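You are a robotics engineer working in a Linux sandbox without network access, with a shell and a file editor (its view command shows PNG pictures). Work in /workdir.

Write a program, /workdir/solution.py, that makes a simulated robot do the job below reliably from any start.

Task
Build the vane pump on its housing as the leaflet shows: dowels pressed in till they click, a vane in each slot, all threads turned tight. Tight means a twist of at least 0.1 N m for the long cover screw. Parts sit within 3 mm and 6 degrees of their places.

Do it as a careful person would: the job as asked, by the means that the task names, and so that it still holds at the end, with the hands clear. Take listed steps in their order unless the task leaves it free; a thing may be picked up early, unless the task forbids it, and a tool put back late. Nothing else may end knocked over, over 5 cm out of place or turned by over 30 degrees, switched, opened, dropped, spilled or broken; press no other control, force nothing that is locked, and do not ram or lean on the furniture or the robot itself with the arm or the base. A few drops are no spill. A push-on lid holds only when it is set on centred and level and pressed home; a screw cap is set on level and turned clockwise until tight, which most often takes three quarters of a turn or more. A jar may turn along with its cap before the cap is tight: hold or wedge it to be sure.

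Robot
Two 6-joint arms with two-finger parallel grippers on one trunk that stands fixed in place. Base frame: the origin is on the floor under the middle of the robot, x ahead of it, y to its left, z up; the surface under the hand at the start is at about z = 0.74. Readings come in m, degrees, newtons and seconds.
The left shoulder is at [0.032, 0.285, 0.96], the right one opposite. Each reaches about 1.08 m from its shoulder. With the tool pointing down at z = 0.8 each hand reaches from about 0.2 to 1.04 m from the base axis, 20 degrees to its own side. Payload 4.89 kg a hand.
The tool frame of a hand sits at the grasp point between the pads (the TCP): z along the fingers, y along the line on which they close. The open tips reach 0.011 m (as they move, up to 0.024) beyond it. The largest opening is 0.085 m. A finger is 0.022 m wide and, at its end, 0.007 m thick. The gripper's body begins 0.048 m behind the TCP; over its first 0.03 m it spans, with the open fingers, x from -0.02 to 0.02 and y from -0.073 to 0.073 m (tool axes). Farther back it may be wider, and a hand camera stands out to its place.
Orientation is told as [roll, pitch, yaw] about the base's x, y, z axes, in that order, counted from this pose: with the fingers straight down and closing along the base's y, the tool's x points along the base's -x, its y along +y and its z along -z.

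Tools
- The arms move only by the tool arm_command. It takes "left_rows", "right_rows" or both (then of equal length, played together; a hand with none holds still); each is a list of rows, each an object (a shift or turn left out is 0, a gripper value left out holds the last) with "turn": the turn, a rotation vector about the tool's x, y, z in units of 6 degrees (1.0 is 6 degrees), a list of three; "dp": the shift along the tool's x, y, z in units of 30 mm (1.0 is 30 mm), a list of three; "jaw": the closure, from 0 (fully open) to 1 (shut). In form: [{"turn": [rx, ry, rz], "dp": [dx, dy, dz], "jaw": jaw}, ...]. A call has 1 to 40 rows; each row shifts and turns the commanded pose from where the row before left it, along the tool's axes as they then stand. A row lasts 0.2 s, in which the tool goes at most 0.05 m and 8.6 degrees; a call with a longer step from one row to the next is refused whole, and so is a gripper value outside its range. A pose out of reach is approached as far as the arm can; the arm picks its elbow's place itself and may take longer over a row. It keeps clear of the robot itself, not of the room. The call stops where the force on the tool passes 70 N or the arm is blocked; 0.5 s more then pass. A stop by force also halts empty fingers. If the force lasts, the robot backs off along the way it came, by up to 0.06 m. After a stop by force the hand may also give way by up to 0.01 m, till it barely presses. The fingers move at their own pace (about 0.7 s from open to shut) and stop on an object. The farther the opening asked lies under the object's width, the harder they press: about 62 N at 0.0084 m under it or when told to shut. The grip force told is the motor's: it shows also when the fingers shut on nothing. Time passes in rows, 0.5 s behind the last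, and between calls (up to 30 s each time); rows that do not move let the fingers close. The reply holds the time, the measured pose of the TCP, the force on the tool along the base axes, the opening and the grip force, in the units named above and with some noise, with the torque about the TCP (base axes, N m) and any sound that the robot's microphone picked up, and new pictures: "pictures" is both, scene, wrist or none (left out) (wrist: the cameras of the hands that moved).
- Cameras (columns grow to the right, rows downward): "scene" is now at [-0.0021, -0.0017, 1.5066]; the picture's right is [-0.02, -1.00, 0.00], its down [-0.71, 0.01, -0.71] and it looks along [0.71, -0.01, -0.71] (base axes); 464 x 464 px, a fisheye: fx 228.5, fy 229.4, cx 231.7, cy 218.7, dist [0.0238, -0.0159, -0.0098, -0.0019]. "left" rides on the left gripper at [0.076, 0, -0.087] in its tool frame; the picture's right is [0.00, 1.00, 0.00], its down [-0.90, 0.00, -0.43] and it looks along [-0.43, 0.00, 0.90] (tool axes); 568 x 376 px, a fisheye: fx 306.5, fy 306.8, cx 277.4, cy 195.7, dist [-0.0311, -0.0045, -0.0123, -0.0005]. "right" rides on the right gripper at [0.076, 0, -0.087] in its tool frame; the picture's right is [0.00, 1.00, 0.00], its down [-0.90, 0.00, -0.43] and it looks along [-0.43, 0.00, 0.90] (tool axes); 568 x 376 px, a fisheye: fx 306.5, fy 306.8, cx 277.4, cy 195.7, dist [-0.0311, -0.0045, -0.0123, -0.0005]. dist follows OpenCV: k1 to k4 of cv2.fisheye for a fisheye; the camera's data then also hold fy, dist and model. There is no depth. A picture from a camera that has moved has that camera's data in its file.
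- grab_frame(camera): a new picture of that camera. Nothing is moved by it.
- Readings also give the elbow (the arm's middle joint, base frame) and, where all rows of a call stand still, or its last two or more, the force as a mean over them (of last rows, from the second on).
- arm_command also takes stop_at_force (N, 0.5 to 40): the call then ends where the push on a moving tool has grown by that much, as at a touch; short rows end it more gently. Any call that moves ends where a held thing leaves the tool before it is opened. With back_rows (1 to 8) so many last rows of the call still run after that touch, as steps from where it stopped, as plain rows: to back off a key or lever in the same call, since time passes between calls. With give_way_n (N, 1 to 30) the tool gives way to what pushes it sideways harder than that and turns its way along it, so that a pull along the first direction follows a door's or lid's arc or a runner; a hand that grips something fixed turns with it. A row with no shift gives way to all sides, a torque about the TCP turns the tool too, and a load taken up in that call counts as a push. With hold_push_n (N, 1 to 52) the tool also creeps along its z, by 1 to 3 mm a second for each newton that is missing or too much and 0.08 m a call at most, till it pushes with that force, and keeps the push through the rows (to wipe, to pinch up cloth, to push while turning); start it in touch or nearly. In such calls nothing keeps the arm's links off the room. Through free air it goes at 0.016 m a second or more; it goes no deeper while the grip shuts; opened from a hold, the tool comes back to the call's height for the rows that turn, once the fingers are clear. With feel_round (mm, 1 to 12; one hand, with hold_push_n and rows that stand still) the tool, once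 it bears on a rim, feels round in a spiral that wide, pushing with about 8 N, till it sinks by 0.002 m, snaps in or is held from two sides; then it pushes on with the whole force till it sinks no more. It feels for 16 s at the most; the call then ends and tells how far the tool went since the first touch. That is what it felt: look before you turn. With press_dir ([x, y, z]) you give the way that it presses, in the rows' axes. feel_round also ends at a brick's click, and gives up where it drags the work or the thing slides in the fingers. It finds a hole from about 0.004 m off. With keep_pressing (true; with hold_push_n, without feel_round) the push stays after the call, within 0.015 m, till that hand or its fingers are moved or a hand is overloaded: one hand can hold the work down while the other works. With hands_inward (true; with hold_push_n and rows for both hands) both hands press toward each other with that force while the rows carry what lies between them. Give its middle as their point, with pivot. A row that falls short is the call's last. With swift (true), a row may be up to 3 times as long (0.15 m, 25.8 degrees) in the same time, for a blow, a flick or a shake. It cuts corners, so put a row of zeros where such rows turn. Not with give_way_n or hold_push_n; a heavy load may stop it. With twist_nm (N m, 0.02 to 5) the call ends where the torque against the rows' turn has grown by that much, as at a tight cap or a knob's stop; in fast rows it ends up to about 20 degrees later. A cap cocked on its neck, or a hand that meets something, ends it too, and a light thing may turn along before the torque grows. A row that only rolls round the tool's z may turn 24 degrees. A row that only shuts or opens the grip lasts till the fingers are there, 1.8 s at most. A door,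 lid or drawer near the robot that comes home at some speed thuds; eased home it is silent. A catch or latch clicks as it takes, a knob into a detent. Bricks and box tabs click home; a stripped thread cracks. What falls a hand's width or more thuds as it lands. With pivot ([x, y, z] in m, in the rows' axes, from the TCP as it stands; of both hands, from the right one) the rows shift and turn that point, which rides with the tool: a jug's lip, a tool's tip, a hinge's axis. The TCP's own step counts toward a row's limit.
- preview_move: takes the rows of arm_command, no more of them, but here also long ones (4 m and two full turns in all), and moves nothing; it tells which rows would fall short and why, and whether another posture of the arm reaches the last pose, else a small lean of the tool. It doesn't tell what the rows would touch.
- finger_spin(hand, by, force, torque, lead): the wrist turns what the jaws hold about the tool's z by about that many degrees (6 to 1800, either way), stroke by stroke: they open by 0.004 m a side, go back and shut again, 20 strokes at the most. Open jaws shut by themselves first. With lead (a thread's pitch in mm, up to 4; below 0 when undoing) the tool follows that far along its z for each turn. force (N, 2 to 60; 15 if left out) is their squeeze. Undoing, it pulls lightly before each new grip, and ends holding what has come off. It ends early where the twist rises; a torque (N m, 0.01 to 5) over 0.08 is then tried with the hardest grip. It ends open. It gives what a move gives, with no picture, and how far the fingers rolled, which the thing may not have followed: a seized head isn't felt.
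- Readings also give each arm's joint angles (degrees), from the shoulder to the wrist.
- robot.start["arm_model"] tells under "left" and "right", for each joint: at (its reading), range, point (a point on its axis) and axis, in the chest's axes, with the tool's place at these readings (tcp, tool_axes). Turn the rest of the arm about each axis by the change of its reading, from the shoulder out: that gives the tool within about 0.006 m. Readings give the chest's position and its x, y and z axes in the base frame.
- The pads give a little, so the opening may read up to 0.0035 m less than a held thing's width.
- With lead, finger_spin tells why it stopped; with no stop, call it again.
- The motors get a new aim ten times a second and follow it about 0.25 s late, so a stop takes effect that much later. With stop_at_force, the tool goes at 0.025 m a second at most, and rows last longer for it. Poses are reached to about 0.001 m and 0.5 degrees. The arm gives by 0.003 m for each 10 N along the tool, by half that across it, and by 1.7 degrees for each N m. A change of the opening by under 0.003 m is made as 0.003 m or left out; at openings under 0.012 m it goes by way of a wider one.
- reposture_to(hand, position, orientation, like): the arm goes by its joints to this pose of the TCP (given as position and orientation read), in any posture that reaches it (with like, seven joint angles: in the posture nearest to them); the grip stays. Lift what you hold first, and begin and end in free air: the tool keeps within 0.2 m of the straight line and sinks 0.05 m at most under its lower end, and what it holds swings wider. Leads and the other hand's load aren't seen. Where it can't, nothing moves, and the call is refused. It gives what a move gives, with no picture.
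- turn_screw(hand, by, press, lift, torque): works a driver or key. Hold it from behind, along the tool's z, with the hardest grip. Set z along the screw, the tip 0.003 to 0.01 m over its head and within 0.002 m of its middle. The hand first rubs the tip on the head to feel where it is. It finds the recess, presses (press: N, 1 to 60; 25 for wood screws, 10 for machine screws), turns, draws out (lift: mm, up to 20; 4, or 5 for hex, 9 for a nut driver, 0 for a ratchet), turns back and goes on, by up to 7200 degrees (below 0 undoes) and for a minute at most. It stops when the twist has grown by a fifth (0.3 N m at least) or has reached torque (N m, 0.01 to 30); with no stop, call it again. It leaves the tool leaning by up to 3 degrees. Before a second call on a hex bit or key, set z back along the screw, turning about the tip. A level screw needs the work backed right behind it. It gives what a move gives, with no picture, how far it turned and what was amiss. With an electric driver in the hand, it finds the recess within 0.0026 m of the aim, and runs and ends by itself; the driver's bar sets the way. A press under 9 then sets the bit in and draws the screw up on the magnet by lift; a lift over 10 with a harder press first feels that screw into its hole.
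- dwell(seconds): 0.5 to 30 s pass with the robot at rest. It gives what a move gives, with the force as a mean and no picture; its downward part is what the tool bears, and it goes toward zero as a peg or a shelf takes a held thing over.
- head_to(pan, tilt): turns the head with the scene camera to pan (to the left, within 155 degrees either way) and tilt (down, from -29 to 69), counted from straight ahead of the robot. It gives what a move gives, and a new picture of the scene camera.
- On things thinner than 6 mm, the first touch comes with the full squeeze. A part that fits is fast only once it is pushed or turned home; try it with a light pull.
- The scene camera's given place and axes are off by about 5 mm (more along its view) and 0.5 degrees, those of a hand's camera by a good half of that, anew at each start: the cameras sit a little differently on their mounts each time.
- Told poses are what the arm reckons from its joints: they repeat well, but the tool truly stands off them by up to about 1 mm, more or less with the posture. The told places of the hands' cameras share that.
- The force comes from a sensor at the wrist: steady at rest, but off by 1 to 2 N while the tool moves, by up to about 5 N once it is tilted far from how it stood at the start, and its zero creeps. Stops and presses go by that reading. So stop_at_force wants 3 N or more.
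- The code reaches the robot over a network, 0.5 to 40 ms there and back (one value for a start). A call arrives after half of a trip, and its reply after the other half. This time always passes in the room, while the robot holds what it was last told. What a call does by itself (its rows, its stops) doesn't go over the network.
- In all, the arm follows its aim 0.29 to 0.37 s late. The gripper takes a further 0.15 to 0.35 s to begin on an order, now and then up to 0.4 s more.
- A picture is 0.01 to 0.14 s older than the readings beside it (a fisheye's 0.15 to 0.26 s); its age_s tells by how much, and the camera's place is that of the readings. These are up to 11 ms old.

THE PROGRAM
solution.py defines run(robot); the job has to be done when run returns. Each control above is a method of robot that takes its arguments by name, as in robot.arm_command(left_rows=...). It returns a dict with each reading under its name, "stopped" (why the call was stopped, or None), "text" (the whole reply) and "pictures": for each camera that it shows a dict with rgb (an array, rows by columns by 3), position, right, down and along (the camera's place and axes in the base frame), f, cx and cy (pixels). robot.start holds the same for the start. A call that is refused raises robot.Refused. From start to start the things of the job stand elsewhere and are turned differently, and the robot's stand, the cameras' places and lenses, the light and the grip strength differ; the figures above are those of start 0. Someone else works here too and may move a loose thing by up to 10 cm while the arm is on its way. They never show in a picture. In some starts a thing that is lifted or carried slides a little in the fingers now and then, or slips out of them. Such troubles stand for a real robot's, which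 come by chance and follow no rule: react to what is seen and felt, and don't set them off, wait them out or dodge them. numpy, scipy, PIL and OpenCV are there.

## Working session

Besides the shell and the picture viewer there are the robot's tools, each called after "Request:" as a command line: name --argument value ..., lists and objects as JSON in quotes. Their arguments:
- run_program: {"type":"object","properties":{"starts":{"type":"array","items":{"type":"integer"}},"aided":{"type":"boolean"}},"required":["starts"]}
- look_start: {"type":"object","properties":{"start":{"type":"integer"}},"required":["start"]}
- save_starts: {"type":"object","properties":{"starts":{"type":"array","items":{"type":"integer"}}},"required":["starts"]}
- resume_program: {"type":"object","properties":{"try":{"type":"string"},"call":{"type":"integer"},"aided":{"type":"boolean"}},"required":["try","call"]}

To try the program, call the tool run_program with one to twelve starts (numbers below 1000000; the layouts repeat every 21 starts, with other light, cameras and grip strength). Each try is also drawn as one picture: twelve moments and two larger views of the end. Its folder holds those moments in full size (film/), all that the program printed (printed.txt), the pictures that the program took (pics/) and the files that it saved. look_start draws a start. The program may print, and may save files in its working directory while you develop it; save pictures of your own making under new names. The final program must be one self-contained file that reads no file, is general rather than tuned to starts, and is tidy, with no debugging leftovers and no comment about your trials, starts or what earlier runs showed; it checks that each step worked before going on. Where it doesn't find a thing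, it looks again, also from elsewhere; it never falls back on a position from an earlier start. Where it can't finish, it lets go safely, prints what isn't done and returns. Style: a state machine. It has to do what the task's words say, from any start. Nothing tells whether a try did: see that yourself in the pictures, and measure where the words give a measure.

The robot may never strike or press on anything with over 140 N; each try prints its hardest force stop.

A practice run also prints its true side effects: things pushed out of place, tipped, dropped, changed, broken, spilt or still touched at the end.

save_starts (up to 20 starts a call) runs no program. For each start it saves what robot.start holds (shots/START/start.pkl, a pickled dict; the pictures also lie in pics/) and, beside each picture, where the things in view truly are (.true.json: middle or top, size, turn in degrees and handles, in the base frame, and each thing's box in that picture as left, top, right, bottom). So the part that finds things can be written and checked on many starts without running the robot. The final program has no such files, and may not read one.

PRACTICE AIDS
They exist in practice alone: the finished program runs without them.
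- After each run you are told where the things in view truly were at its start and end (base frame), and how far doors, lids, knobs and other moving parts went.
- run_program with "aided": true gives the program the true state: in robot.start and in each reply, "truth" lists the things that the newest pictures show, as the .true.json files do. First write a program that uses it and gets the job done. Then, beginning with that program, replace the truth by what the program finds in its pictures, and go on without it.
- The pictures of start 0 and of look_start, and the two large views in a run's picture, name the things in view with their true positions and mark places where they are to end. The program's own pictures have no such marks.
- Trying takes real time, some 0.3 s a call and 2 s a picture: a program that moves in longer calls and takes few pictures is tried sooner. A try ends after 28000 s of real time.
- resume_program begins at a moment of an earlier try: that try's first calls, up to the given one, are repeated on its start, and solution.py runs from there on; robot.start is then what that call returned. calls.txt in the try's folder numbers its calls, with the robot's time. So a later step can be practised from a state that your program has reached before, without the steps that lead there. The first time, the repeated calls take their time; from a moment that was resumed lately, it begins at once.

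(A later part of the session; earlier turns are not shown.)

```bash
cd /workdir && ls && wc -l src/*.py solution.py && cmp solution.py final_075.py && echo same; diff -r src src_old9 | head -150
```

```text
build.py
dev
final_061.py
final_070.py
final_075.py
pics
runs
shots
solution.py
src
src_old1
src_old2
src_old3
src_old4
src_old5
src_old6
src_old7
src_old8
src_old9
start0
tools
view
   131 src/a_geometry.py
   215 src/b_shapes.py
   237 src/c_vision.py
   239 src/d_hand.py
   188 src/e_bench.py
   253 src/f_finding.py
   569 src/g_handling.py
   534 src/h_job.py
  2299 solution.py
  4665 total
same
diff -r src/d_hand.py src_old9/d_hand.py
15,17d14
< SHUT_TIPS = np.array([(x, y, tip_reach(0)) for x in (-11, 11) for y in (-7, 7)])  # their corners
< 
< 
diff -r src/g_handling.py src_old9/g_handling.py
426c426
<         if thing.shape.upright in SLABS and size(downhill) > 0.05:
---
>         if size(downhill) > 0.05:
445a446
>         corners = np.array([(x, y, tip_reach(0)) for x in (-11, 11) for y in (-7, 7)])
451c452
<                 hook = aimed(orientation, middle, SHUT_TIPS[carry(orientation, SHUT_TIPS)[:, 2].argmin()])
---
>                 hook = aimed(orientation, middle, corners[carry(orientation, corners)[:, 2].argmin()])
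481,519d481
< 
<     def sweeps(self, arm, thing):
<         """The strokes of the shut fingertips, one for each direction, that push a small thing to a free place."""
<         bearings = set()
<         for pull in self.pulls(arm, thing):
<             line = pose(*thing.pose[:2, 3], TABLE + 1.0, np.degrees(np.arctan2(pull[1], pull[0])))
<             if round(yaw_of(line), -1) in bearings:
<                 continue
<             bearings.add(round(yaw_of(line), -1))
<             rear = min(carry(inverse(line), box.lattice(1e4))[:, 0].min() for box in thing.boxes()) - 4
<             stroke = (size(pull) - rear) * line[:3, 0]
<             for pitch, turn, aside in itertools.product((0, 10, -10, 22, -22), (90, -90, 0, 180), (0, 4, -4, 8, -8)):
<                 tool = pose(pitch=pitch) @ pose(yaw=turn) @ DOWN
<                 tips = carry(tool, SHUT_TIPS)
<                 start = line @ shifted(tool, (rear - tips[:, 0].max(), aside, -tips[:, 2].min()))
<                 way = [shifted(start, share * stroke) for share in np.linspace(1, 0, 12)]
<                 way += [raised(m, height) for m in (way[0], start) for height in (20, 60)]
<                 if self.bench.allows(arm, way, 0.0, [thing], margin=0.5):
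<                     yield start, stroke
<                     break
< 
<     def sweep(self, thing):
<         """Pushes a small thing out of the corner that it has fallen into, another way each time. False if it can't."""
<         arm = self.handiest(thing.pose)
<         ways = list(itertools.islice(self.sweeps(arm, thing), 5)) if thing.pose[2, 3] < TABLE + 5 else []
<         if not ways or thing.drags > 4:
<             return False
<         start, stroke = ways[2 * thing.drags % len(ways)]
<         trace(f"   sweep {show(start @ DOWN)} by {np.round(stroke)} of {len(ways)}")  # dev
<         thing.drags += 1
<         self.travel(arm, raised(start, 60), 0.0)
<         arm.settle(raised(start, 35), within=0.8)
<         arm.feel((0, 0, -38), force=4.0, stride=2.5)
<         arm.move(raised(arm.aim, 1.5))
<         arm.feel(stroke, force=6.0)
<         trace(f"   swept {np.round(arm.at[:3, 3] - start[:3, 3], 1)} F {arm.force}")  # dev
<         arm.move(shifted(arm.aim, -2 * stroke / size(stroke)), raised(arm.aim, 60), stride=15.0)
<         thing.searches = 0
<         return True
diff -r src/h_job.py src_old9/h_job.py
332c332
<         made_room = self.make_room(thing) or self.sweep(thing)
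---
>         made_room = self.make_room(thing)
```

Request:
run_program --starts '[89,90,91,92,93,94,95,96,97,98,99,100]'

```text
start 89: the program ran to its end; ended at 1045 s after 532 calls; force stops 0; side effects: none; picture: runs/076_start89/film.png
truly, at the start (base frame, m): vane pump housing middle [0.985, 0.011, 0.757], turned -97.0 degrees; lip seal middle [1.085, 0.277, 0.744], turned -157.0 degrees; bronze port plate middle [0.805, 0.267, 0.744], turned -17.0 degrees; cam ring middle [0.852, 0.024, 0.75], turned -77.0 degrees; slotted rotor middle [0.755, 0.006, 0.765], turned 175.0 degrees; carbon vane middle [0.89, -0.18, 0.754], turned 0.0 degrees; carbon vane middle [0.89, -0.22, 0.754], turned 0.0 degrees; carbon vane middle [0.89, -0.26, 0.754], turned 0.0 degrees; carbon vane middle [0.93, -0.18, 0.754], turned 0.0 degrees; carbon vane middle [0.93, -0.22, 0.754], turned 0.0 degrees; carbon vane middle [0.93, -0.26, 0.754], turned 0.0 degrees; vane pump cover middle [0.772, -0.16, 0.752], turned 87.0 degrees; stepped dowel middle [0.92, 0.258, 0.776], turned -90.0 degrees; stepped dowel middle [0.92, 0.224, 0.776], turned -90.0 degrees; long cover screw middle [0.92, -0.33, 0.768], turned -90.0 degrees; long cover screw middle [0.92, -0.37, 0.768], turned -90.0 degrees
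truly, at the end (base frame, m): vane pump housing middle [0.708, -0.1, 0.757], turned -90.0 degrees; bronze port plate middle [0.708, -0.1, 0.778], turned -90.0 degrees; cam ring middle [0.708, -0.1, 0.792], turned -90.0 degrees; slotted rotor middle [0.708, -0.1, 0.788], turned 152.0 degrees; carbon vane middle [0.696, -0.108, 0.792], turned 32.0 degrees; vane pump cover middle [0.708, -0.1, 0.814], turned 90.0 degrees; stepped dowel middle [0.692, -0.134, 0.787], turned -104.0 degrees; stepped dowel middle [0.724, -0.066, 0.787], turned -105.0 degrees; long cover screw middle [0.704, -0.063, 0.792], turned -33.0 degrees; electric cross screwdriver middle [0.902, -0.472, 0.899], turned 1.0 degrees; way bar (green end pushed in: it drives in; red: o middle [0.901, -0.476, 0.848], slid to 0.005 (shut -0.005, open 0.005)
truly, parts that move: electric cross screwdriver shaft turns from 0 (shut) to 360 (open) degrees: 0 at the start, -4439.6 to 0 on the way, -4439.6 at the end; way bar (green end pushed in: it drives in; red: o slides from -5 (shut) to 5 (open) mm: 5 at the start, 5 to 5 on the way, 5 at the end
calibrate: the right camera's views of the cover disagree
The pump is built.

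start 90: the program ran to its end; ended at 890 s after 463 calls; force stops 0; side effects: none; picture: runs/076_start90/film.png
truly, at the start (base frame, m): vane pump housing middle [0.847, -0.048, 0.757], turned 14.0 degrees; lip seal middle [0.719, -0.013, 0.744], turned -121.0 degrees; bronze port plate middle [0.896, 0.134, 0.744], turned 105.0 degrees; cam ring middle [0.743, 0.234, 0.75], turned -98.0 degrees; slotted rotor middle [0.814, 0.076, 0.765], turned 11.0 degrees; carbon vane middle [0.89, -0.13, 0.754], turned 0.0 degrees; carbon vane middle [0.89, -0.17, 0.754], turned 0.0 degrees; carbon vane middle [0.89, -0.21, 0.754], turned 0.0 degrees; carbon vane middle [0.93, -0.13, 0.754], turned 0.0 degrees; carbon vane middle [0.93, -0.17, 0.754], turned 0.0 degrees; carbon vane middle [0.93, -0.21, 0.754], turned 0.0 degrees; vane pump cover middle [0.822, -0.321, 0.752], turned -178.0 degrees; stepped dowel middle [0.92, 0.308, 0.776], turned -90.0 degrees; stepped dowel middle [0.92, 0.274, 0.776], turned -90.0 degrees; long cover screw middle [0.92, -0.28, 0.768], turned -90.0 degrees; long cover screw middle [0.92, -0.32, 0.768], turned -90.0 degrees
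truly, at the end (base frame, m): vane pump housing middle [0.711, -0.101, 0.757], turned 88.0 degrees; bronze port plate middle [0.711, -0.101, 0.778], turned 88.0 degrees; cam ring middle [0.711, -0.101, 0.792], turned 88.0 degrees; slotted rotor middle [0.711, -0.101, 0.788], turned -31.0 degrees; carbon vane middle [0.698, -0.108, 0.792], turned 29.0 degrees; carbon vane middle [0.698, -0.093, 0.792], turned -31.0 degrees; carbon vane middle [0.725, -0.093, 0.792], turned 28.0 degrees; carbon vane middle [0.711, -0.086, 0.792], turned -91.0 degrees; vane pump cover middle [0.711, -0.101, 0.814], turned -92.0 degrees; stepped dowel middle [0.694, -0.134, 0.787], turned -137.0 degrees; stepped dowel middle [0.728, -0.067, 0.787], turned -106.0 degrees; long cover screw middle [0.714, -0.138, 0.792], turned -12.0 degrees; electric cross screwdriver middle [0.901, -0.422, 0.899], turned 1.0 degrees; way bar (green end pushed in: it drives in; red: o middle [0.901, -0.426, 0.848], slid to 0.005 (shut -0.005, open 0.005)
truly, parts that move: way bar (green end pushed in: it drives in; red: o slides from -5 (shut) to 5 (open) mm: 5 at the start, 5 to 5 on the way, 5 at the end; electric cross screwdriver shaft turns from 0 (shut) to 360 (open) degrees: 0 at the start, -4442.8 to 0 on the way, -4442.8 at the end
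The pump is built.

start 91: the program ran to its end; ended at 848 s after 469 calls; force stops 0; side effects: none; picture: runs/076_start91/film.png
truly, at the start (base frame, m): vane pump housing middle [0.905, -0.054, 0.757], turned -57.0 degrees; lip seal middle [0.91, 0.072, 0.744], turned -67.0 degrees; bronze port plate middle [0.802, 0.31, 0.744], turned 117.0 degrees; cam ring middle [0.788, 0.095, 0.75], turned -26.0 degrees; slotted rotor middle [0.96, 0.145, 0.765], turned -141.0 degrees; carbon vane middle [0.89, -0.18, 0.754], turned 0.0 degrees; carbon vane middle [0.89, -0.22, 0.754], turned 0.0 degrees; carbon vane middle [0.89, -0.26, 0.754], turned 0.0 degrees; carbon vane middle [0.93, -0.18, 0.754], turned 0.0 degrees; carbon vane middle [0.93, -0.22, 0.754], turned 0.0 degrees; carbon vane middle [0.93, -0.26, 0.754], turned 0.0 degrees; vane pump cover middle [0.749, -0.28, 0.752], turned -144.0 degrees; stepped dowel middle [0.92, 0.258, 0.776], turned -90.0 degrees; stepped dowel middle [0.92, 0.224, 0.776], turned -90.0 degrees; long cover screw middle [0.92, -0.33, 0.768], turned -90.0 degrees; long cover screw middle [0.92, -0.37, 0.768], turned -90.0 degrees
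truly, at the end (base frame, m): vane pump housing middle [0.74, -0.049, 0.757], turned -90.0 degrees; bronze port plate middle [0.741, -0.049, 0.778], turned 90.0 degrees; cam ring middle [0.74, -0.049, 0.792], turned -90.0 degrees; slotted rotor middle [0.741, -0.048, 0.788], turned -150.0 degrees; carbon vane middle [0.74, -0.063, 0.792], turned 90.0 degrees; carbon vane middle [0.741, -0.034, 0.792], turned -91.0 degrees; vane pump cover middle [0.741, -0.049, 0.814], turned -91.0 degrees; stepped dowel middle [0.724, -0.083, 0.787], turned -105.0 degrees; stepped dowel middle [0.757, -0.015, 0.787], turned -102.0 degrees; long cover screw middle [0.737, -0.012, 0.792], turned -39.0 degrees; electric cross screwdriver middle [0.898, -0.47, 0.899], turned 0.0 degrees; way bar (green end pushed in: it drives in; red: o middle [0.899, -0.474, 0.848], slid to 0.005 (shut -0.005, open 0.005)
truly, parts that move: electric cross screwdriver shaft turns from 0 (shut) to 360 (open) degrees: 0 at the start, -4439.1 to 0 on the way, -4439.1 at the end; way bar (green end pushed in: it drives in; red: o slides from -5 (shut) to 5 (open) mm: 5 at the start, 5 to 5 on the way, 5 at the end
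The pump is built.

start 92: the program ran to its end; ended at 2276 s after 1027 calls; force stops 0; side effects: none; picture: runs/076_start92/film.png
truly, at the start (base frame, m): vane pump housing middle [0.742, -0.147, 0.757], turned -7.0 degrees; lip seal middle [0.724, 0.215, 0.744], turned -96.0 degrees; bronze port plate middle [0.897, 0.126, 0.744], turned 113.0 degrees; cam ring middle [0.921, -0.039, 0.75], turned 58.0 degrees; slotted rotor middle [0.743, 0.15, 0.765], turned 85.0 degrees; carbon vane middle [0.84, -0.18, 0.754], turned 0.0 degrees; carbon vane middle [0.84, -0.22, 0.754], turned 0.0 degrees; carbon vane middle [0.84, -0.26, 0.754], turned 0.0 degrees; carbon vane middle [0.88, -0.18, 0.754], turned 0.0 degrees; carbon vane middle [0.88, -0.22, 0.754], turned 0.0 degrees; carbon vane middle [0.88, -0.26, 0.754], turned 0.0 degrees; vane pump cover middle [0.947, -0.184, 0.752], turned 63.0 degrees; stepped dowel middle [0.87, 0.258, 0.776], turned -90.0 degrees; stepped dowel middle [0.87, 0.224, 0.776], turned -90.0 degrees; long cover screw middle [0.87, -0.33, 0.768], turned -90.0 degrees; long cover screw middle [0.87, -0.37, 0.768], turned -90.0 degrees
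truly, at the end (base frame, m): vane pump housing middle [0.7, -0.049, 0.757], turned 90.0 degrees; bronze port plate middle [0.701, -0.049, 0.778], turned 90.0 degrees; cam ring middle [0.7, -0.049, 0.792], turned 90.0 degrees; slotted rotor middle [0.7, -0.049, 0.788], turned 89.0 degrees; carbon vane middle [0.688, -0.056, 0.792], turned 30.0 degrees; carbon vane middle [0.688, -0.042, 0.792], turned -29.0 degrees; carbon vane middle [0.7, -0.063, 0.792], turned 89.0 degrees; carbon vane middle [0.7, -0.035, 0.792], turned -90.0 degrees; carbon vane middle [0.712, -0.056, 0.792], turned 150.0 degrees; carbon vane middle [0.84, -0.019, 0.746], turned -43.0 degrees; vane pump cover middle [0.947, -0.184, 0.752], turned 63.0 degrees; stepped dowel middle [0.716, -0.015, 0.787], turned -104.0 degrees; stepped dowel middle [0.684, -0.083, 0.787], turned -104.0 degrees; electric cross screwdriver middle [0.85, -0.471, 0.899], turned 0.0 degrees; way bar (green end pushed in: it drives in; red: o middle [0.85, -0.475, 0.848], slid to 0.005 (shut -0.005, open 0.005); electric cross screwdriver shaft middle [0.85, -0.47, 0.795], turned to 0.0 degrees (shut 0.0, open 360.0)
truly, parts that move: electric cross screwdriver shaft turns from 0 (shut) to 360 (open) degrees: 0 at the start, 0 to 0 on the way, 0 at the end; way bar (green end pushed in: it drives in; red: o slides from -5 (shut) to 5 (open) mm: 5 at the start, 5 to 5 on the way, 5 at the end
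set_vane: the vane has left the fingers
set_vane: the vane has left the fingers
stand_up: the toppled vane has left the fingers
Not done: 1 x vane not built in; 1 x cover not built in; 2 x screw not built in

start 93: the program ran to its end; ended at 1016 s after 525 calls; force stops 0; side effects: none; picture: runs/076_start93/film.png
truly, at the start (base frame, m): vane pump housing middle [0.779, -0.058, 0.757], turned -59.0 degrees; lip seal middle [0.773, 0.107, 0.744], turned -157.0 degrees; bronze port plate middle [0.917, 0.007, 0.744], turned 50.0 degrees; cam ring middle [0.834, 0.401, 0.75], turned -144.0 degrees; slotted rotor middle [1.014, 0.345, 0.765], turned -19.0 degrees; carbon vane middle [0.89, -0.18, 0.754], turned 0.0 degrees; carbon vane middle [0.89, -0.22, 0.754], turned 0.0 degrees; carbon vane middle [0.89, -0.26, 0.754], turned 0.0 degrees; carbon vane middle [0.93, -0.18, 0.754], turned 0.0 degrees; carbon vane middle [0.93, -0.22, 0.754], turned 0.0 degrees; carbon vane middle [0.93, -0.26, 0.754], turned 0.0 degrees; vane pump cover middle [0.779, -0.268, 0.752], turned 101.0 degrees; stepped dowel middle [0.92, 0.258, 0.776], turned -90.0 degrees; stepped dowel middle [0.92, 0.224, 0.776], turned -90.0 degrees; long cover screw middle [0.92, -0.33, 0.768], turned -90.0 degrees; long cover screw middle [0.92, -0.37, 0.768], turned -90.0 degrees
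truly, at the end (base frame, m): vane pump housing middle [0.746, -0.051, 0.757], turned -102.0 degrees; bronze port plate middle [0.746, -0.051, 0.778], turned 78.0 degrees; cam ring middle [0.746, -0.051, 0.792], turned 77.0 degrees; slotted rotor middle [0.746, -0.051, 0.788], turned -43.0 degrees; carbon vane middle [0.731, -0.056, 0.792], turned 17.0 degrees; carbon vane middle [0.735, -0.041, 0.792], turned -42.0 degrees; carbon vane middle [0.743, -0.065, 0.792], turned 77.0 degrees; carbon vane middle [0.749, -0.037, 0.792], turned -103.0 degrees; carbon vane middle [0.756, -0.061, 0.792], turned 138.0 degrees; carbon vane middle [0.761, -0.047, 0.792], turned 17.0 degrees; vane pump cover middle [0.746, -0.051, 0.814], turned -102.0 degrees; stepped dowel middle [0.723, -0.081, 0.787], turned -117.0 degrees; stepped dowel middle [0.769, -0.021, 0.787], turned -117.0 degrees; long cover screw middle [0.75, -0.014, 0.792], turned -46.0 degrees; long cover screw middle [0.742, -0.088, 0.792], turned -10.0 degrees; electric cross screwdriver middle [0.902, -0.472, 0.899], turned 1.0 degrees
truly, parts that move: way bar (green end pushed in: it drives in; red: o slides from -5 (shut) to 5 (open) mm: 5 at the start, 5 to 5 on the way, 5 at the end; electric cross screwdriver shaft turns from 0 (shut) to 360 (open) degrees: 0 at the start, 0 to 0 on the way, 0 at the end
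set_vane: the vane has left the fingers
set_vane: the vane has left the fingers
The pump is built.

start 94: the program ran to its end; ended at 1016 s after 530 calls; force stops 0; side effects: none; picture: runs/076_start94/film.png
truly, at the start (base frame, m): vane pump housing middle [0.758, -0.033, 0.757], turned 12.0 degrees; lip seal middle [0.787, -0.132, 0.744], turned 159.0 degrees; bronze port plate middle [0.936, 0.002, 0.744], turned -148.0 degrees; cam ring middle [0.941, 0.126, 0.75], turned -100.0 degrees; slotted rotor middle [0.805, 0.276, 0.765], turned -153.0 degrees; carbon vane middle [0.89, -0.18, 0.754], turned 0.0 degrees; carbon vane middle [0.89, -0.22, 0.754], turned 0.0 degrees; carbon vane middle [0.89, -0.26, 0.754], turned 0.0 degrees; carbon vane middle [0.93, -0.18, 0.754], turned 0.0 degrees; carbon vane middle [0.93, -0.22, 0.754], turned 0.0 degrees; carbon vane middle [0.93, -0.26, 0.754], turned 0.0 degrees; vane pump cover middle [0.74, -0.296, 0.752], turned 158.0 degrees; stepped dowel middle [0.92, 0.258, 0.776], turned -90.0 degrees; stepped dowel middle [0.92, 0.224, 0.776], turned -90.0 degrees; long cover screw middle [0.92, -0.33, 0.768], turned -90.0 degrees; long cover screw middle [0.92, -0.37, 0.768], turned -90.0 degrees
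truly, at the end (base frame, m): vane pump housing middle [0.733, -0.021, 0.757], turned 91.0 degrees; bronze port plate middle [0.733, -0.021, 0.778], turned -89.0 degrees; cam ring middle [0.733, -0.021, 0.792], turned -89.0 degrees; slotted rotor middle [0.733, -0.021, 0.788], turned -149.0 degrees; carbon vane middle [0.721, -0.028, 0.792], turned 30.0 degrees; carbon vane middle [0.72, -0.014, 0.792], turned -28.0 degrees; carbon vane middle [0.733, -0.037, 0.792], turned -89.0 degrees; carbon vane middle [0.747, -0.013, 0.792], turned 31.0 degrees; vane pump cover middle [0.733, -0.021, 0.814], turned -90.0 degrees; stepped dowel middle [0.717, -0.055, 0.787], turned -103.0 degrees; stepped dowel middle [0.748, 0.013, 0.787], turned -102.0 degrees; long cover screw middle [0.728, 0.016, 0.792], turned -52.0 degrees; long cover screw middle [0.737, -0.058, 0.792], turned -7.0 degrees; electric cross screwdriver middle [0.901, -0.473, 0.899], turned 0.0 degrees; way bar (green end pushed in: it drives in; red: o middle [0.901, -0.476, 0.848], slid to 0.005 (shut -0.005, open 0.005)
truly, parts that move: way bar (green end pushed in: it drives in; red: o slides from -5 (shut) to 5 (open) mm: 5 at the start, 5 to 5 on the way, 5 at the end; electric cross screwdriver shaft turns from 0 (shut) to 360 (open) degrees: 0 at the start, -4439.7 to 0 on the way, -4439.7 at the end
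move_housing: the housing has left the fingers
set_vane: the vane has left the fingers
set_vane: the vane has left the fingers
The pump is built.

start 95: the program ran to its end; ended at 938 s after 495 calls; force stops 0; side effects: none; picture: runs/076_start95/film.png
truly, at the start (base frame, m): vane pump housing middle [0.732, -0.108, 0.757], turned -117.0 degrees; lip seal middle [0.792, 0.334, 0.744], turned -141.0 degrees; bronze port plate middle [1.008, 0.376, 0.744], turned 129.0 degrees; cam ring middle [0.857, 0.08, 0.75], turned 14.0 degrees; slotted rotor middle [0.673, 0.082, 0.765], turned 91.0 degrees; carbon vane middle [0.84, -0.18, 0.754], turned 0.0 degrees; carbon vane middle [0.84, -0.22, 0.754], turned 0.0 degrees; carbon vane middle [0.84, -0.26, 0.754], turned 0.0 degrees; carbon vane middle [0.88, -0.18, 0.754], turned 0.0 degrees; carbon vane middle [0.88, -0.22, 0.754], turned 0.0 degrees; carbon vane middle [0.88, -0.26, 0.754], turned 0.0 degrees; vane pump cover middle [0.697, -0.27, 0.752], turned -5.0 degrees; stepped dowel middle [0.87, 0.258, 0.776], turned -90.0 degrees; stepped dowel middle [0.87, 0.224, 0.776], turned -90.0 degrees; long cover screw middle [0.87, -0.33, 0.768], turned -90.0 degrees; long cover screw middle [0.87, -0.37, 0.768], turned -90.0 degrees
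truly, at the end (base frame, m): vane pump housing middle [0.691, -0.06, 0.757], turned -91.0 degrees; bronze port plate middle [0.691, -0.06, 0.778], turned 89.0 degrees; cam ring middle [0.691, -0.06, 0.792], turned -91.0 degrees; slotted rotor middle [0.691, -0.06, 0.788], turned 90.0 degrees; carbon vane middle [0.678, -0.068, 0.792], turned 30.0 degrees; carbon vane middle [0.678, -0.053, 0.792], turned -29.0 degrees; carbon vane middle [0.691, -0.046, 0.792], turned -89.0 degrees; carbon vane middle [0.704, -0.068, 0.792], turned 150.0 degrees; carbon vane middle [0.704, -0.053, 0.792], turned 30.0 degrees; vane pump cover middle [0.691, -0.06, 0.814], turned 89.0 degrees; stepped dowel middle [0.674, -0.094, 0.787], turned -106.0 degrees; stepped dowel middle [0.707, -0.027, 0.787], turned -106.0 degrees; long cover screw middle [0.687, -0.023, 0.792], turned -37.0 degrees; long cover screw middle [0.694, -0.098, 0.792], turned -7.0 degrees; electric cross screwdriver middle [0.853, -0.473, 0.899], turned 1.0 degrees; way bar (green end pushed in: it drives in; red: o middle [0.852, -0.476, 0.848], slid to 0.005 (shut -0.005, open 0.005)
truly, parts that move: way bar (green end pushed in: it drives in; red: o slides from -5 (shut) to 5 (open) mm: 5 at the start, 5 to 5 on the way, 5 at the end; electric cross screwdriver shaft turns from 0 (shut) to 360 (open) degrees: 0 at the start, 0 to 0 on the way, 0 at the end
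set_seal: the lip seal is not where it was
The pump is built.

start 96: the program ran to its end; ended at 1306 s after 647 calls; force stops 0; side effects: none; picture: runs/076_start96/film.png
truly, at the start (base frame, m): vane pump housing middle [0.771, 0.02, 0.757], turned -24.0 degrees; lip seal middle [0.998, -0.031, 0.744], turned 114.0 degrees; bronze port plate middle [0.757, 0.256, 0.744], turned 121.0 degrees; cam ring middle [0.929, 0.123, 0.75], turned -101.0 degrees; slotted rotor middle [1.007, 0.026, 0.765], turned 88.0 degrees; vane pump cover middle [0.761, -0.145, 0.752], turned 46.0 degrees; stepped dowel middle [0.92, 0.358, 0.776], turned -90.0 degrees; stepped dowel middle [0.92, 0.324, 0.776], turned -90.0 degrees; long cover screw middle [0.92, -0.23, 0.768], turned -90.0 degrees; long cover screw middle [0.92, -0.27, 0.768], turned -90.0 degrees; electric cross screwdriver middle [0.9, -0.371, 0.899], turned 0.0 degrees; way bar (green end pushed in: it drives in; red: o middle [0.9, -0.376, 0.848], slid to 0.005 (shut -0.005, open 0.005)
truly, at the end (base frame, m): vane pump housing middle [0.722, -0.01, 0.757], turned -90.0 degrees; bronze port plate middle [0.722, -0.009, 0.778], turned 90.0 degrees; cam ring middle [0.722, -0.009, 0.792], turned 90.0 degrees; slotted rotor middle [0.722, -0.009, 0.788], turned 29.0 degrees; carbon vane middle [0.71, -0.002, 0.792], turned -31.0 degrees; carbon vane middle [0.722, -0.023, 0.792], turned 89.0 degrees; carbon vane middle [0.734, -0.017, 0.792], turned 150.0 degrees; carbon vane middle [0.735, -0.001, 0.792], turned -151.0 degrees; carbon vane middle [0.722, 0.005, 0.792], turned -92.0 degrees; vane pump cover middle [0.722, -0.01, 0.814], turned 90.0 degrees; stepped dowel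 middle [0.706, -0.043, 0.787], turned -121.0 degrees; stepped dowel middle [0.738, 0.024, 0.787], turned -125.0 degrees; long cover screw middle [0.718, 0.028, 0.792], turned -67.0 degrees; long cover screw middle [0.726, -0.047, 0.792], turned 159.0 degrees; electric cross screwdriver middle [0.9, -0.368, 0.899], turned 0.0 degrees; way bar (green end pushed in: it drives in; red: o middle [0.9, -0.374, 0.849], slid to 0.005 (shut -0.005, open 0.005)
truly, parts that move: way bar (green end pushed in: it drives in; red: o slides from -5 (shut) to 5 (open) mm: 5 at the start, 5 to 5 on the way, 5 at the end; electric cross screwdriver shaft turns from 0 (shut) to 360 (open) degrees: 0 at the start, 0 to 0 on the way, 0 at the end
set_ring: the cam ring has left the fingers
set_rotor: the rotor does not go in
set_screw: the screw has shifted in the fingers
The pump is built.

start 97: the program ran to its end; ended at 983 s after 522 calls; force stops 0; side effects: none; picture: runs/076_start97/film.png
truly, at the start (base frame, m): vane pump housing middle [0.867, 0.086, 0.757], turned 19.0 degrees; lip seal middle [0.971, 0.268, 0.744], turned -131.0 degrees; bronze port plate middle [0.77, 0.242, 0.744], turned -76.0 degrees; cam ring middle [0.683, -0.036, 0.75], turned 62.0 degrees; slotted rotor middle [0.787, 0.39, 0.765], turned -170.0 degrees; carbon vane middle [0.84, -0.08, 0.754], turned 0.0 degrees; carbon vane middle [0.84, -0.12, 0.754], turned 0.0 degrees; carbon vane middle [0.84, -0.16, 0.754], turned 0.0 degrees; carbon vane middle [0.88, -0.08, 0.754], turned 0.0 degrees; carbon vane middle [0.88, -0.12, 0.754], turned 0.0 degrees; carbon vane middle [0.88, -0.16, 0.754], turned 0.0 degrees; vane pump cover middle [0.747, -0.206, 0.752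], turned 148.0 degrees; stepped dowel middle [0.87, 0.358, 0.776], turned -90.0 degrees; stepped dowel middle [0.87, 0.324, 0.776], turned -90.0 degrees; long cover screw middle [0.87, -0.23, 0.768], turned -90.0 degrees; long cover screw middle [0.87, -0.27, 0.768], turned -90.0 degrees
truly, at the end (base frame, m): vane pump housing middle [0.69, -0.047, 0.757], turned -93.0 degrees; bronze port plate middle [0.69, -0.047, 0.778], turned -93.0 degrees; cam ring middle [0.69, -0.047, 0.792], turned 87.0 degrees; slotted rotor middle [0.69, -0.047, 0.788], turned 146.0 degrees; carbon vane middle [0.678, -0.039, 0.792], turned -34.0 degrees; carbon vane middle [0.689, -0.061, 0.792], turned 86.0 degrees; carbon vane middle [0.703, -0.04, 0.792], turned 26.0 degrees; vane pump cover middle [0.69, -0.047, 0.814], turned -93.0 degrees; stepped dowel middle [0.707, -0.014, 0.787], turned -123.0 degrees; stepped dowel middle [0.672, -0.08, 0.787], turned -125.0 degrees; long cover screw middle [0.692, -0.084, 0.792], turned -74.0 degrees; long cover screw middle [0.687, -0.01, 0.792], turned -11.0 degrees; electric cross screwdriver middle [0.851, -0.372, 0.899], turned 0.0 degrees; way bar (green end pushed in: it drives in; red: o middle [0.851, -0.376, 0.848], slid to 0.005 (shut -0.005, open 0.005)
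truly, parts that move: electric cross screwdriver shaft turns from 0 (shut) to 360 (open) degrees: 0 at the start, -4455.8 to 0 on the way, -4455.8 at the end; way bar (green end pushed in: it drives in; red: o slides from -5 (shut) to 5 (open) mm: 5 at the start, 5 to 5 on the way, 5 at the end
The pump is built.

start 98: the program ran to its end; ended at 882 s after 467 calls; force stops 0; side effects: none; picture: runs/076_start98/film.png
truly, at the start (base frame, m): vane pump housing middle [0.863, -0.022, 0.757], turned -91.0 degrees; lip seal middle [0.969, 0.159, 0.744], turned 130.0 degrees; bronze port plate middle [0.758, 0.085, 0.744], turned -176.0 degrees; cam ring middle [0.883, 0.129, 0.75], turned 92.0 degrees; slotted rotor middle [0.693, 0.286, 0.765], turned 47.0 degrees; carbon vane middle [0.84, -0.18, 0.754], turned 0.0 degrees; carbon vane middle [0.84, -0.22, 0.754], turned 0.0 degrees; carbon vane middle [0.84, -0.26, 0.754], turned 0.0 degrees; carbon vane middle [0.88, -0.26, 0.754], turned 0.0 degrees; vane pump cover middle [0.681, -0.041, 0.752], turned 132.0 degrees; stepped dowel middle [0.87, 0.258, 0.776], turned -90.0 degrees; stepped dowel middle [0.87, 0.224, 0.776], turned -90.0 degrees; long cover screw middle [0.87, -0.33, 0.768], turned -90.0 degrees; long cover screw middle [0.87, -0.37, 0.768], turned -90.0 degrees; electric cross screwdriver middle [0.85, -0.471, 0.899], turned 0.0 degrees; way bar (green end pushed in: it drives in; red: o middle [0.85, -0.476, 0.848], slid to 0.005 (shut -0.005, open 0.005)
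truly, at the end (base frame, m): vane pump housing middle [0.662, 0.091, 0.757], turned -90.0 degrees; bronze port plate middle [0.662, 0.091, 0.778], turned 90.0 degrees; cam ring middle [0.662, 0.091, 0.792], turned 90.0 degrees; vane pump cover middle [0.663, 0.091, 0.814], turned 90.0 degrees; stepped dowel middle [0.646, 0.057, 0.787], turned -105.0 degrees; stepped dowel middle [0.679, 0.125, 0.788], turned -90.0 degrees; long cover screw middle [0.658, 0.128, 0.792], turned -43.0 degrees; long cover screw middle [0.666, 0.053, 0.792], turned -9.0 degrees; electric cross screwdriver middle [0.849, -0.468, 0.899], turned 0.0 degrees; way bar (green end pushed in: it drives in; red: o middle [0.849, -0.474, 0.849], slid to 0.005 (shut -0.005, open 0.005)
truly, parts that move: way bar (green end pushed in: it drives in; red: o slides from -5 (shut) to 5 (open) mm: 5 at the start, 5 to 5 on the way, 5 at the end; electric cross screwdriver shaft turns from 0 (shut) to 360 (open) degrees: 0 at the start, -4486.6 to 0 on the way, -4486.6 at the end
The pump is built.

start 99: the program ran to its end; ended at 976 s after 504 calls; force stops 0; side effects: none; picture: runs/076_start99/film.png
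truly, at the start (base frame, m): vane pump housing middle [0.921, -0.104, 0.757], turned 18.0 degrees; lip seal middle [0.732, -0.165, 0.744], turned 106.0 degrees; bronze port plate middle [0.773, 0.049, 0.744], turned 25.0 degrees; cam ring middle [0.764, 0.21, 0.75], turned -27.0 degrees; slotted rotor middle [0.926, 0.03, 0.765], turned 84.0 degrees; carbon vane middle [0.84, -0.18, 0.754], turned 0.0 degrees; carbon vane middle [0.84, -0.22, 0.754], turned 0.0 degrees; carbon vane middle [0.84, -0.26, 0.754], turned 0.0 degrees; carbon vane middle [0.88, -0.22, 0.754], turned 0.0 degrees; carbon vane middle [0.88, -0.26, 0.754], turned 0.0 degrees; vane pump cover middle [0.991, -0.338, 0.752], turned -66.0 degrees; stepped dowel middle [0.87, 0.258, 0.776], turned -90.0 degrees; stepped dowel middle [0.87, 0.224, 0.776], turned -90.0 degrees; long cover screw middle [0.87, -0.33, 0.768], turned -90.0 degrees; long cover screw middle [0.87, -0.37, 0.768], turned -90.0 degrees; electric cross screwdriver middle [0.85, -0.471, 0.899], turned 0.0 degrees
truly, at the end (base frame, m): vane pump housing middle [0.67, -0.05, 0.757], turned 90.0 degrees; bronze port plate middle [0.67, -0.05, 0.778], turned 90.0 degrees; cam ring middle [0.67, -0.05, 0.792], turned -90.0 degrees; slotted rotor middle [0.67, -0.05, 0.788], turned 90.0 degrees; carbon vane middle [0.657, -0.057, 0.792], turned 30.0 degrees; carbon vane middle [0.657, -0.043, 0.792], turned -30.0 degrees; carbon vane middle [0.67, -0.065, 0.792], turned 90.0 degrees; vane pump cover middle [0.67, -0.05, 0.814], turned 90.0 degrees; stepped dowel middle [0.654, -0.084, 0.787], turned -102.0 degrees; stepped dowel middle [0.686, -0.016, 0.787], turned -105.0 degrees; long cover screw middle [0.666, -0.013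, 0.792], turned -30.0 degrees; long cover screw middle [0.674, -0.087, 0.792], turned -1.0 degrees; electric cross screwdriver middle [0.847, -0.473, 0.899], turned 1.0 degrees; way bar (green end pushed in: it drives in; red: o middle [0.848, -0.477, 0.848], slid to 0.005 (shut -0.005, open 0.005); electric cross screwdriver shaft middle [0.85, -0.47, 0.795], turned to -4433.3 degrees (shut 0.0, open 360.0)
truly, parts that move: way bar (green end pushed in: it drives in; red: o slides from -5 (shut) to 5 (open) mm: 5 at the start, 5 to 5 on the way, 5 at the end; electric cross screwdriver shaft turns from 0 (shut) to 360 (open) degrees: 0 at the start, -4433.3 to 0 on the way, -4433.3 at the end
calibrate: the cam ring is not under the fingers
The pump is built.

start 100: the program ran to its end; ended at 821 s after 435 calls; force stops 0; side effects: none; picture: runs/076_start100/film.png
truly, at the start (base frame, m): vane pump housing middle [0.754, 0.236, 0.757], turned -174.0 degrees; lip seal middle [0.855, -0.048, 0.744], turned -122.0 degrees; bronze port plate middle [0.756, -0.101, 0.744], turned -178.0 degrees; cam ring middle [0.903, 0.059, 0.75], turned 90.0 degrees; slotted rotor middle [1.016, 0.204, 0.765], turned -18.0 degrees; carbon vane middle [0.84, -0.18, 0.754], turned 0.0 degrees; carbon vane middle [0.84, -0.22, 0.754], turned 0.0 degrees; carbon vane middle [0.84, -0.26, 0.754], turned 0.0 degrees; carbon vane middle [0.88, -0.18, 0.754], turned 0.0 degrees; carbon vane middle [0.88, -0.22, 0.754], turned 0.0 degrees; carbon vane middle [0.88, -0.26, 0.754], turned 0.0 degrees; vane pump cover middle [0.763, -0.324, 0.752], turned -152.0 degrees; stepped dowel middle [0.87, 0.258, 0.776], turned -90.0 degrees; stepped dowel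 middle [0.87, 0.224, 0.776], turned -90.0 degrees; long cover screw middle [0.87, -0.33, 0.768], turned -90.0 degrees; long cover screw middle [0.87, -0.37, 0.768], turned -90.0 degrees
truly, at the end (base frame, m): vane pump housing middle [0.691, 0.031, 0.757], turned 89.0 degrees; bronze port plate middle [0.691, 0.031, 0.778], turned -91.0 degrees; cam ring middle [0.691, 0.031, 0.792], turned 89.0 degrees; slotted rotor middle [0.692, 0.031, 0.788], turned -31.0 degrees; carbon vane middle [0.679, 0.024, 0.792], turned 29.0 degrees; carbon vane middle [0.679, 0.038, 0.792], turned -31.0 degrees; carbon vane middle [0.691, 0.016, 0.792], turned 89.0 degrees; vane pump cover middle [0.692, 0.031, 0.814], turned -91.0 degrees; stepped dowel middle [0.708, 0.065, 0.787], turned -105.0 degrees; stepped dowel middle [0.675, -0.003, 0.787], turned -105.0 degrees; long cover screw middle [0.695, -0.006, 0.792], turned -38.0 degrees; long cover screw middle [0.688, 0.068, 0.792], turned -9.0 degrees; electric cross screwdriver middle [0.85, -0.472, 0.899], turned 0.0 degrees; way bar (green end pushed in: it drives in; red: o middle [0.85, -0.476, 0.848], slid to 0.005 (shut -0.005, open 0.005)
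truly, parts that move: electric cross screwdriver shaft turns from 0 (shut) to 360 (open) degrees: 0 at the start, -4455.2 to 0 on the way, -4455.2 at the end; way bar (green end pushed in: it drives in; red: o slides from -5 (shut) to 5 (open) mm: 5 at the start, 5 to 5 on the way, 5 at the end
The pump is built.
```

View /workdir/runs/076_start92/film.png

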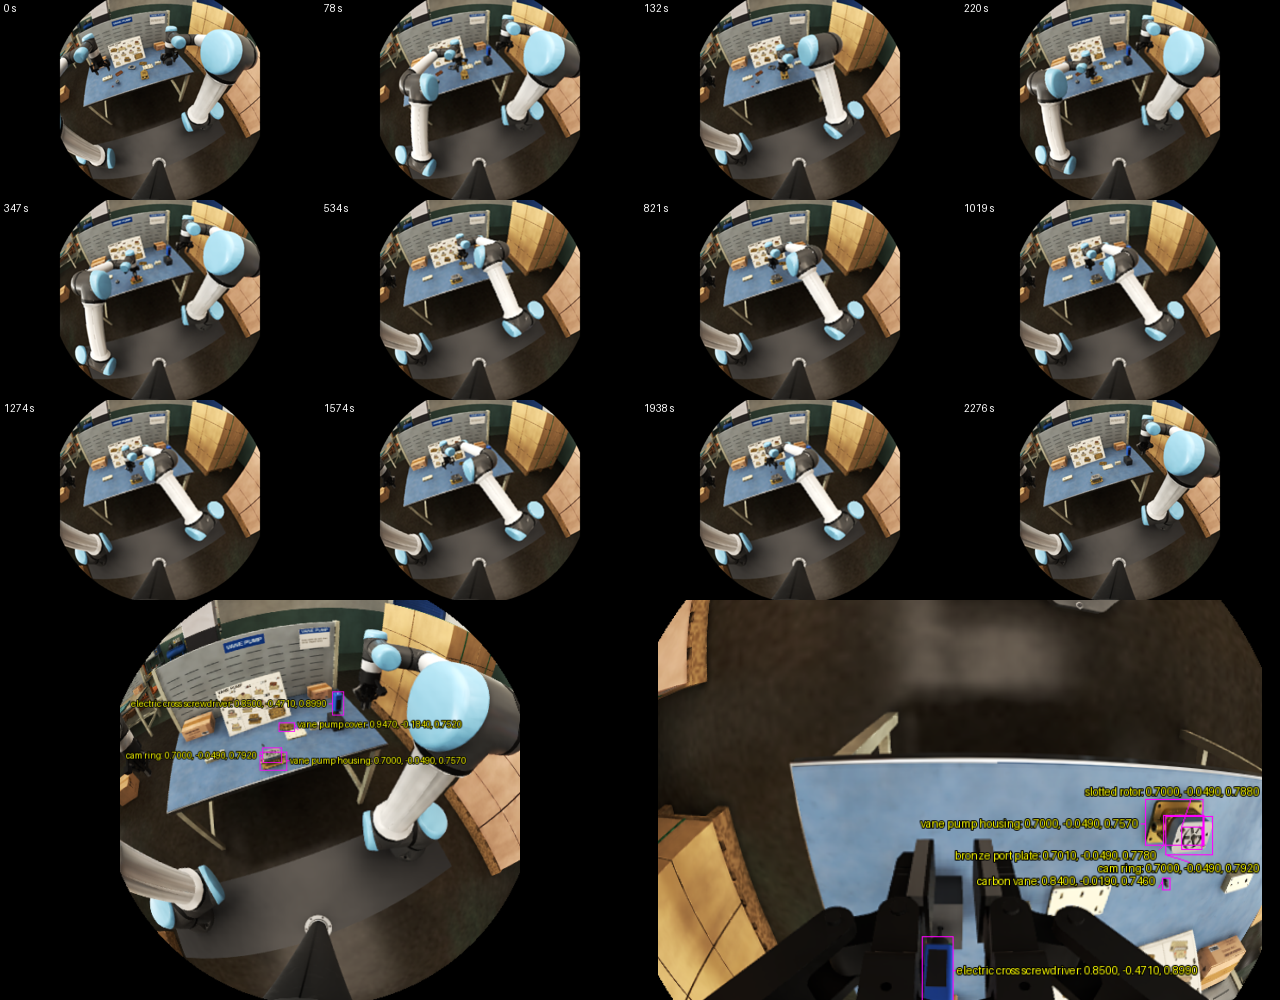

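```bash
cd /workdir && ls runs/076_start92 | head; ls runs/076_start92/pics | wc -l; cat runs/076_start92/printed.txt | cut -c1-200; sed -n 1,3p runs/076_start92/calls.txt | cut -c1-250; wc -l runs/076_start92/calls.txt
```

```text
calls.txt
film
film.png
pics
printed.txt
solution.py
552
set_vane: the vane has left the fingers
set_vane: the vane has left the fingers
stand_up: the toppled vane has left the fingers
Not done: 1 x vane not built in; 1 x cover not built in; 2 x screw not built in
1 2.7 s arm_command
2 4.7 s arm_command
3 7.1 s arm_command
1027 runs/076_start92/calls.txt
```

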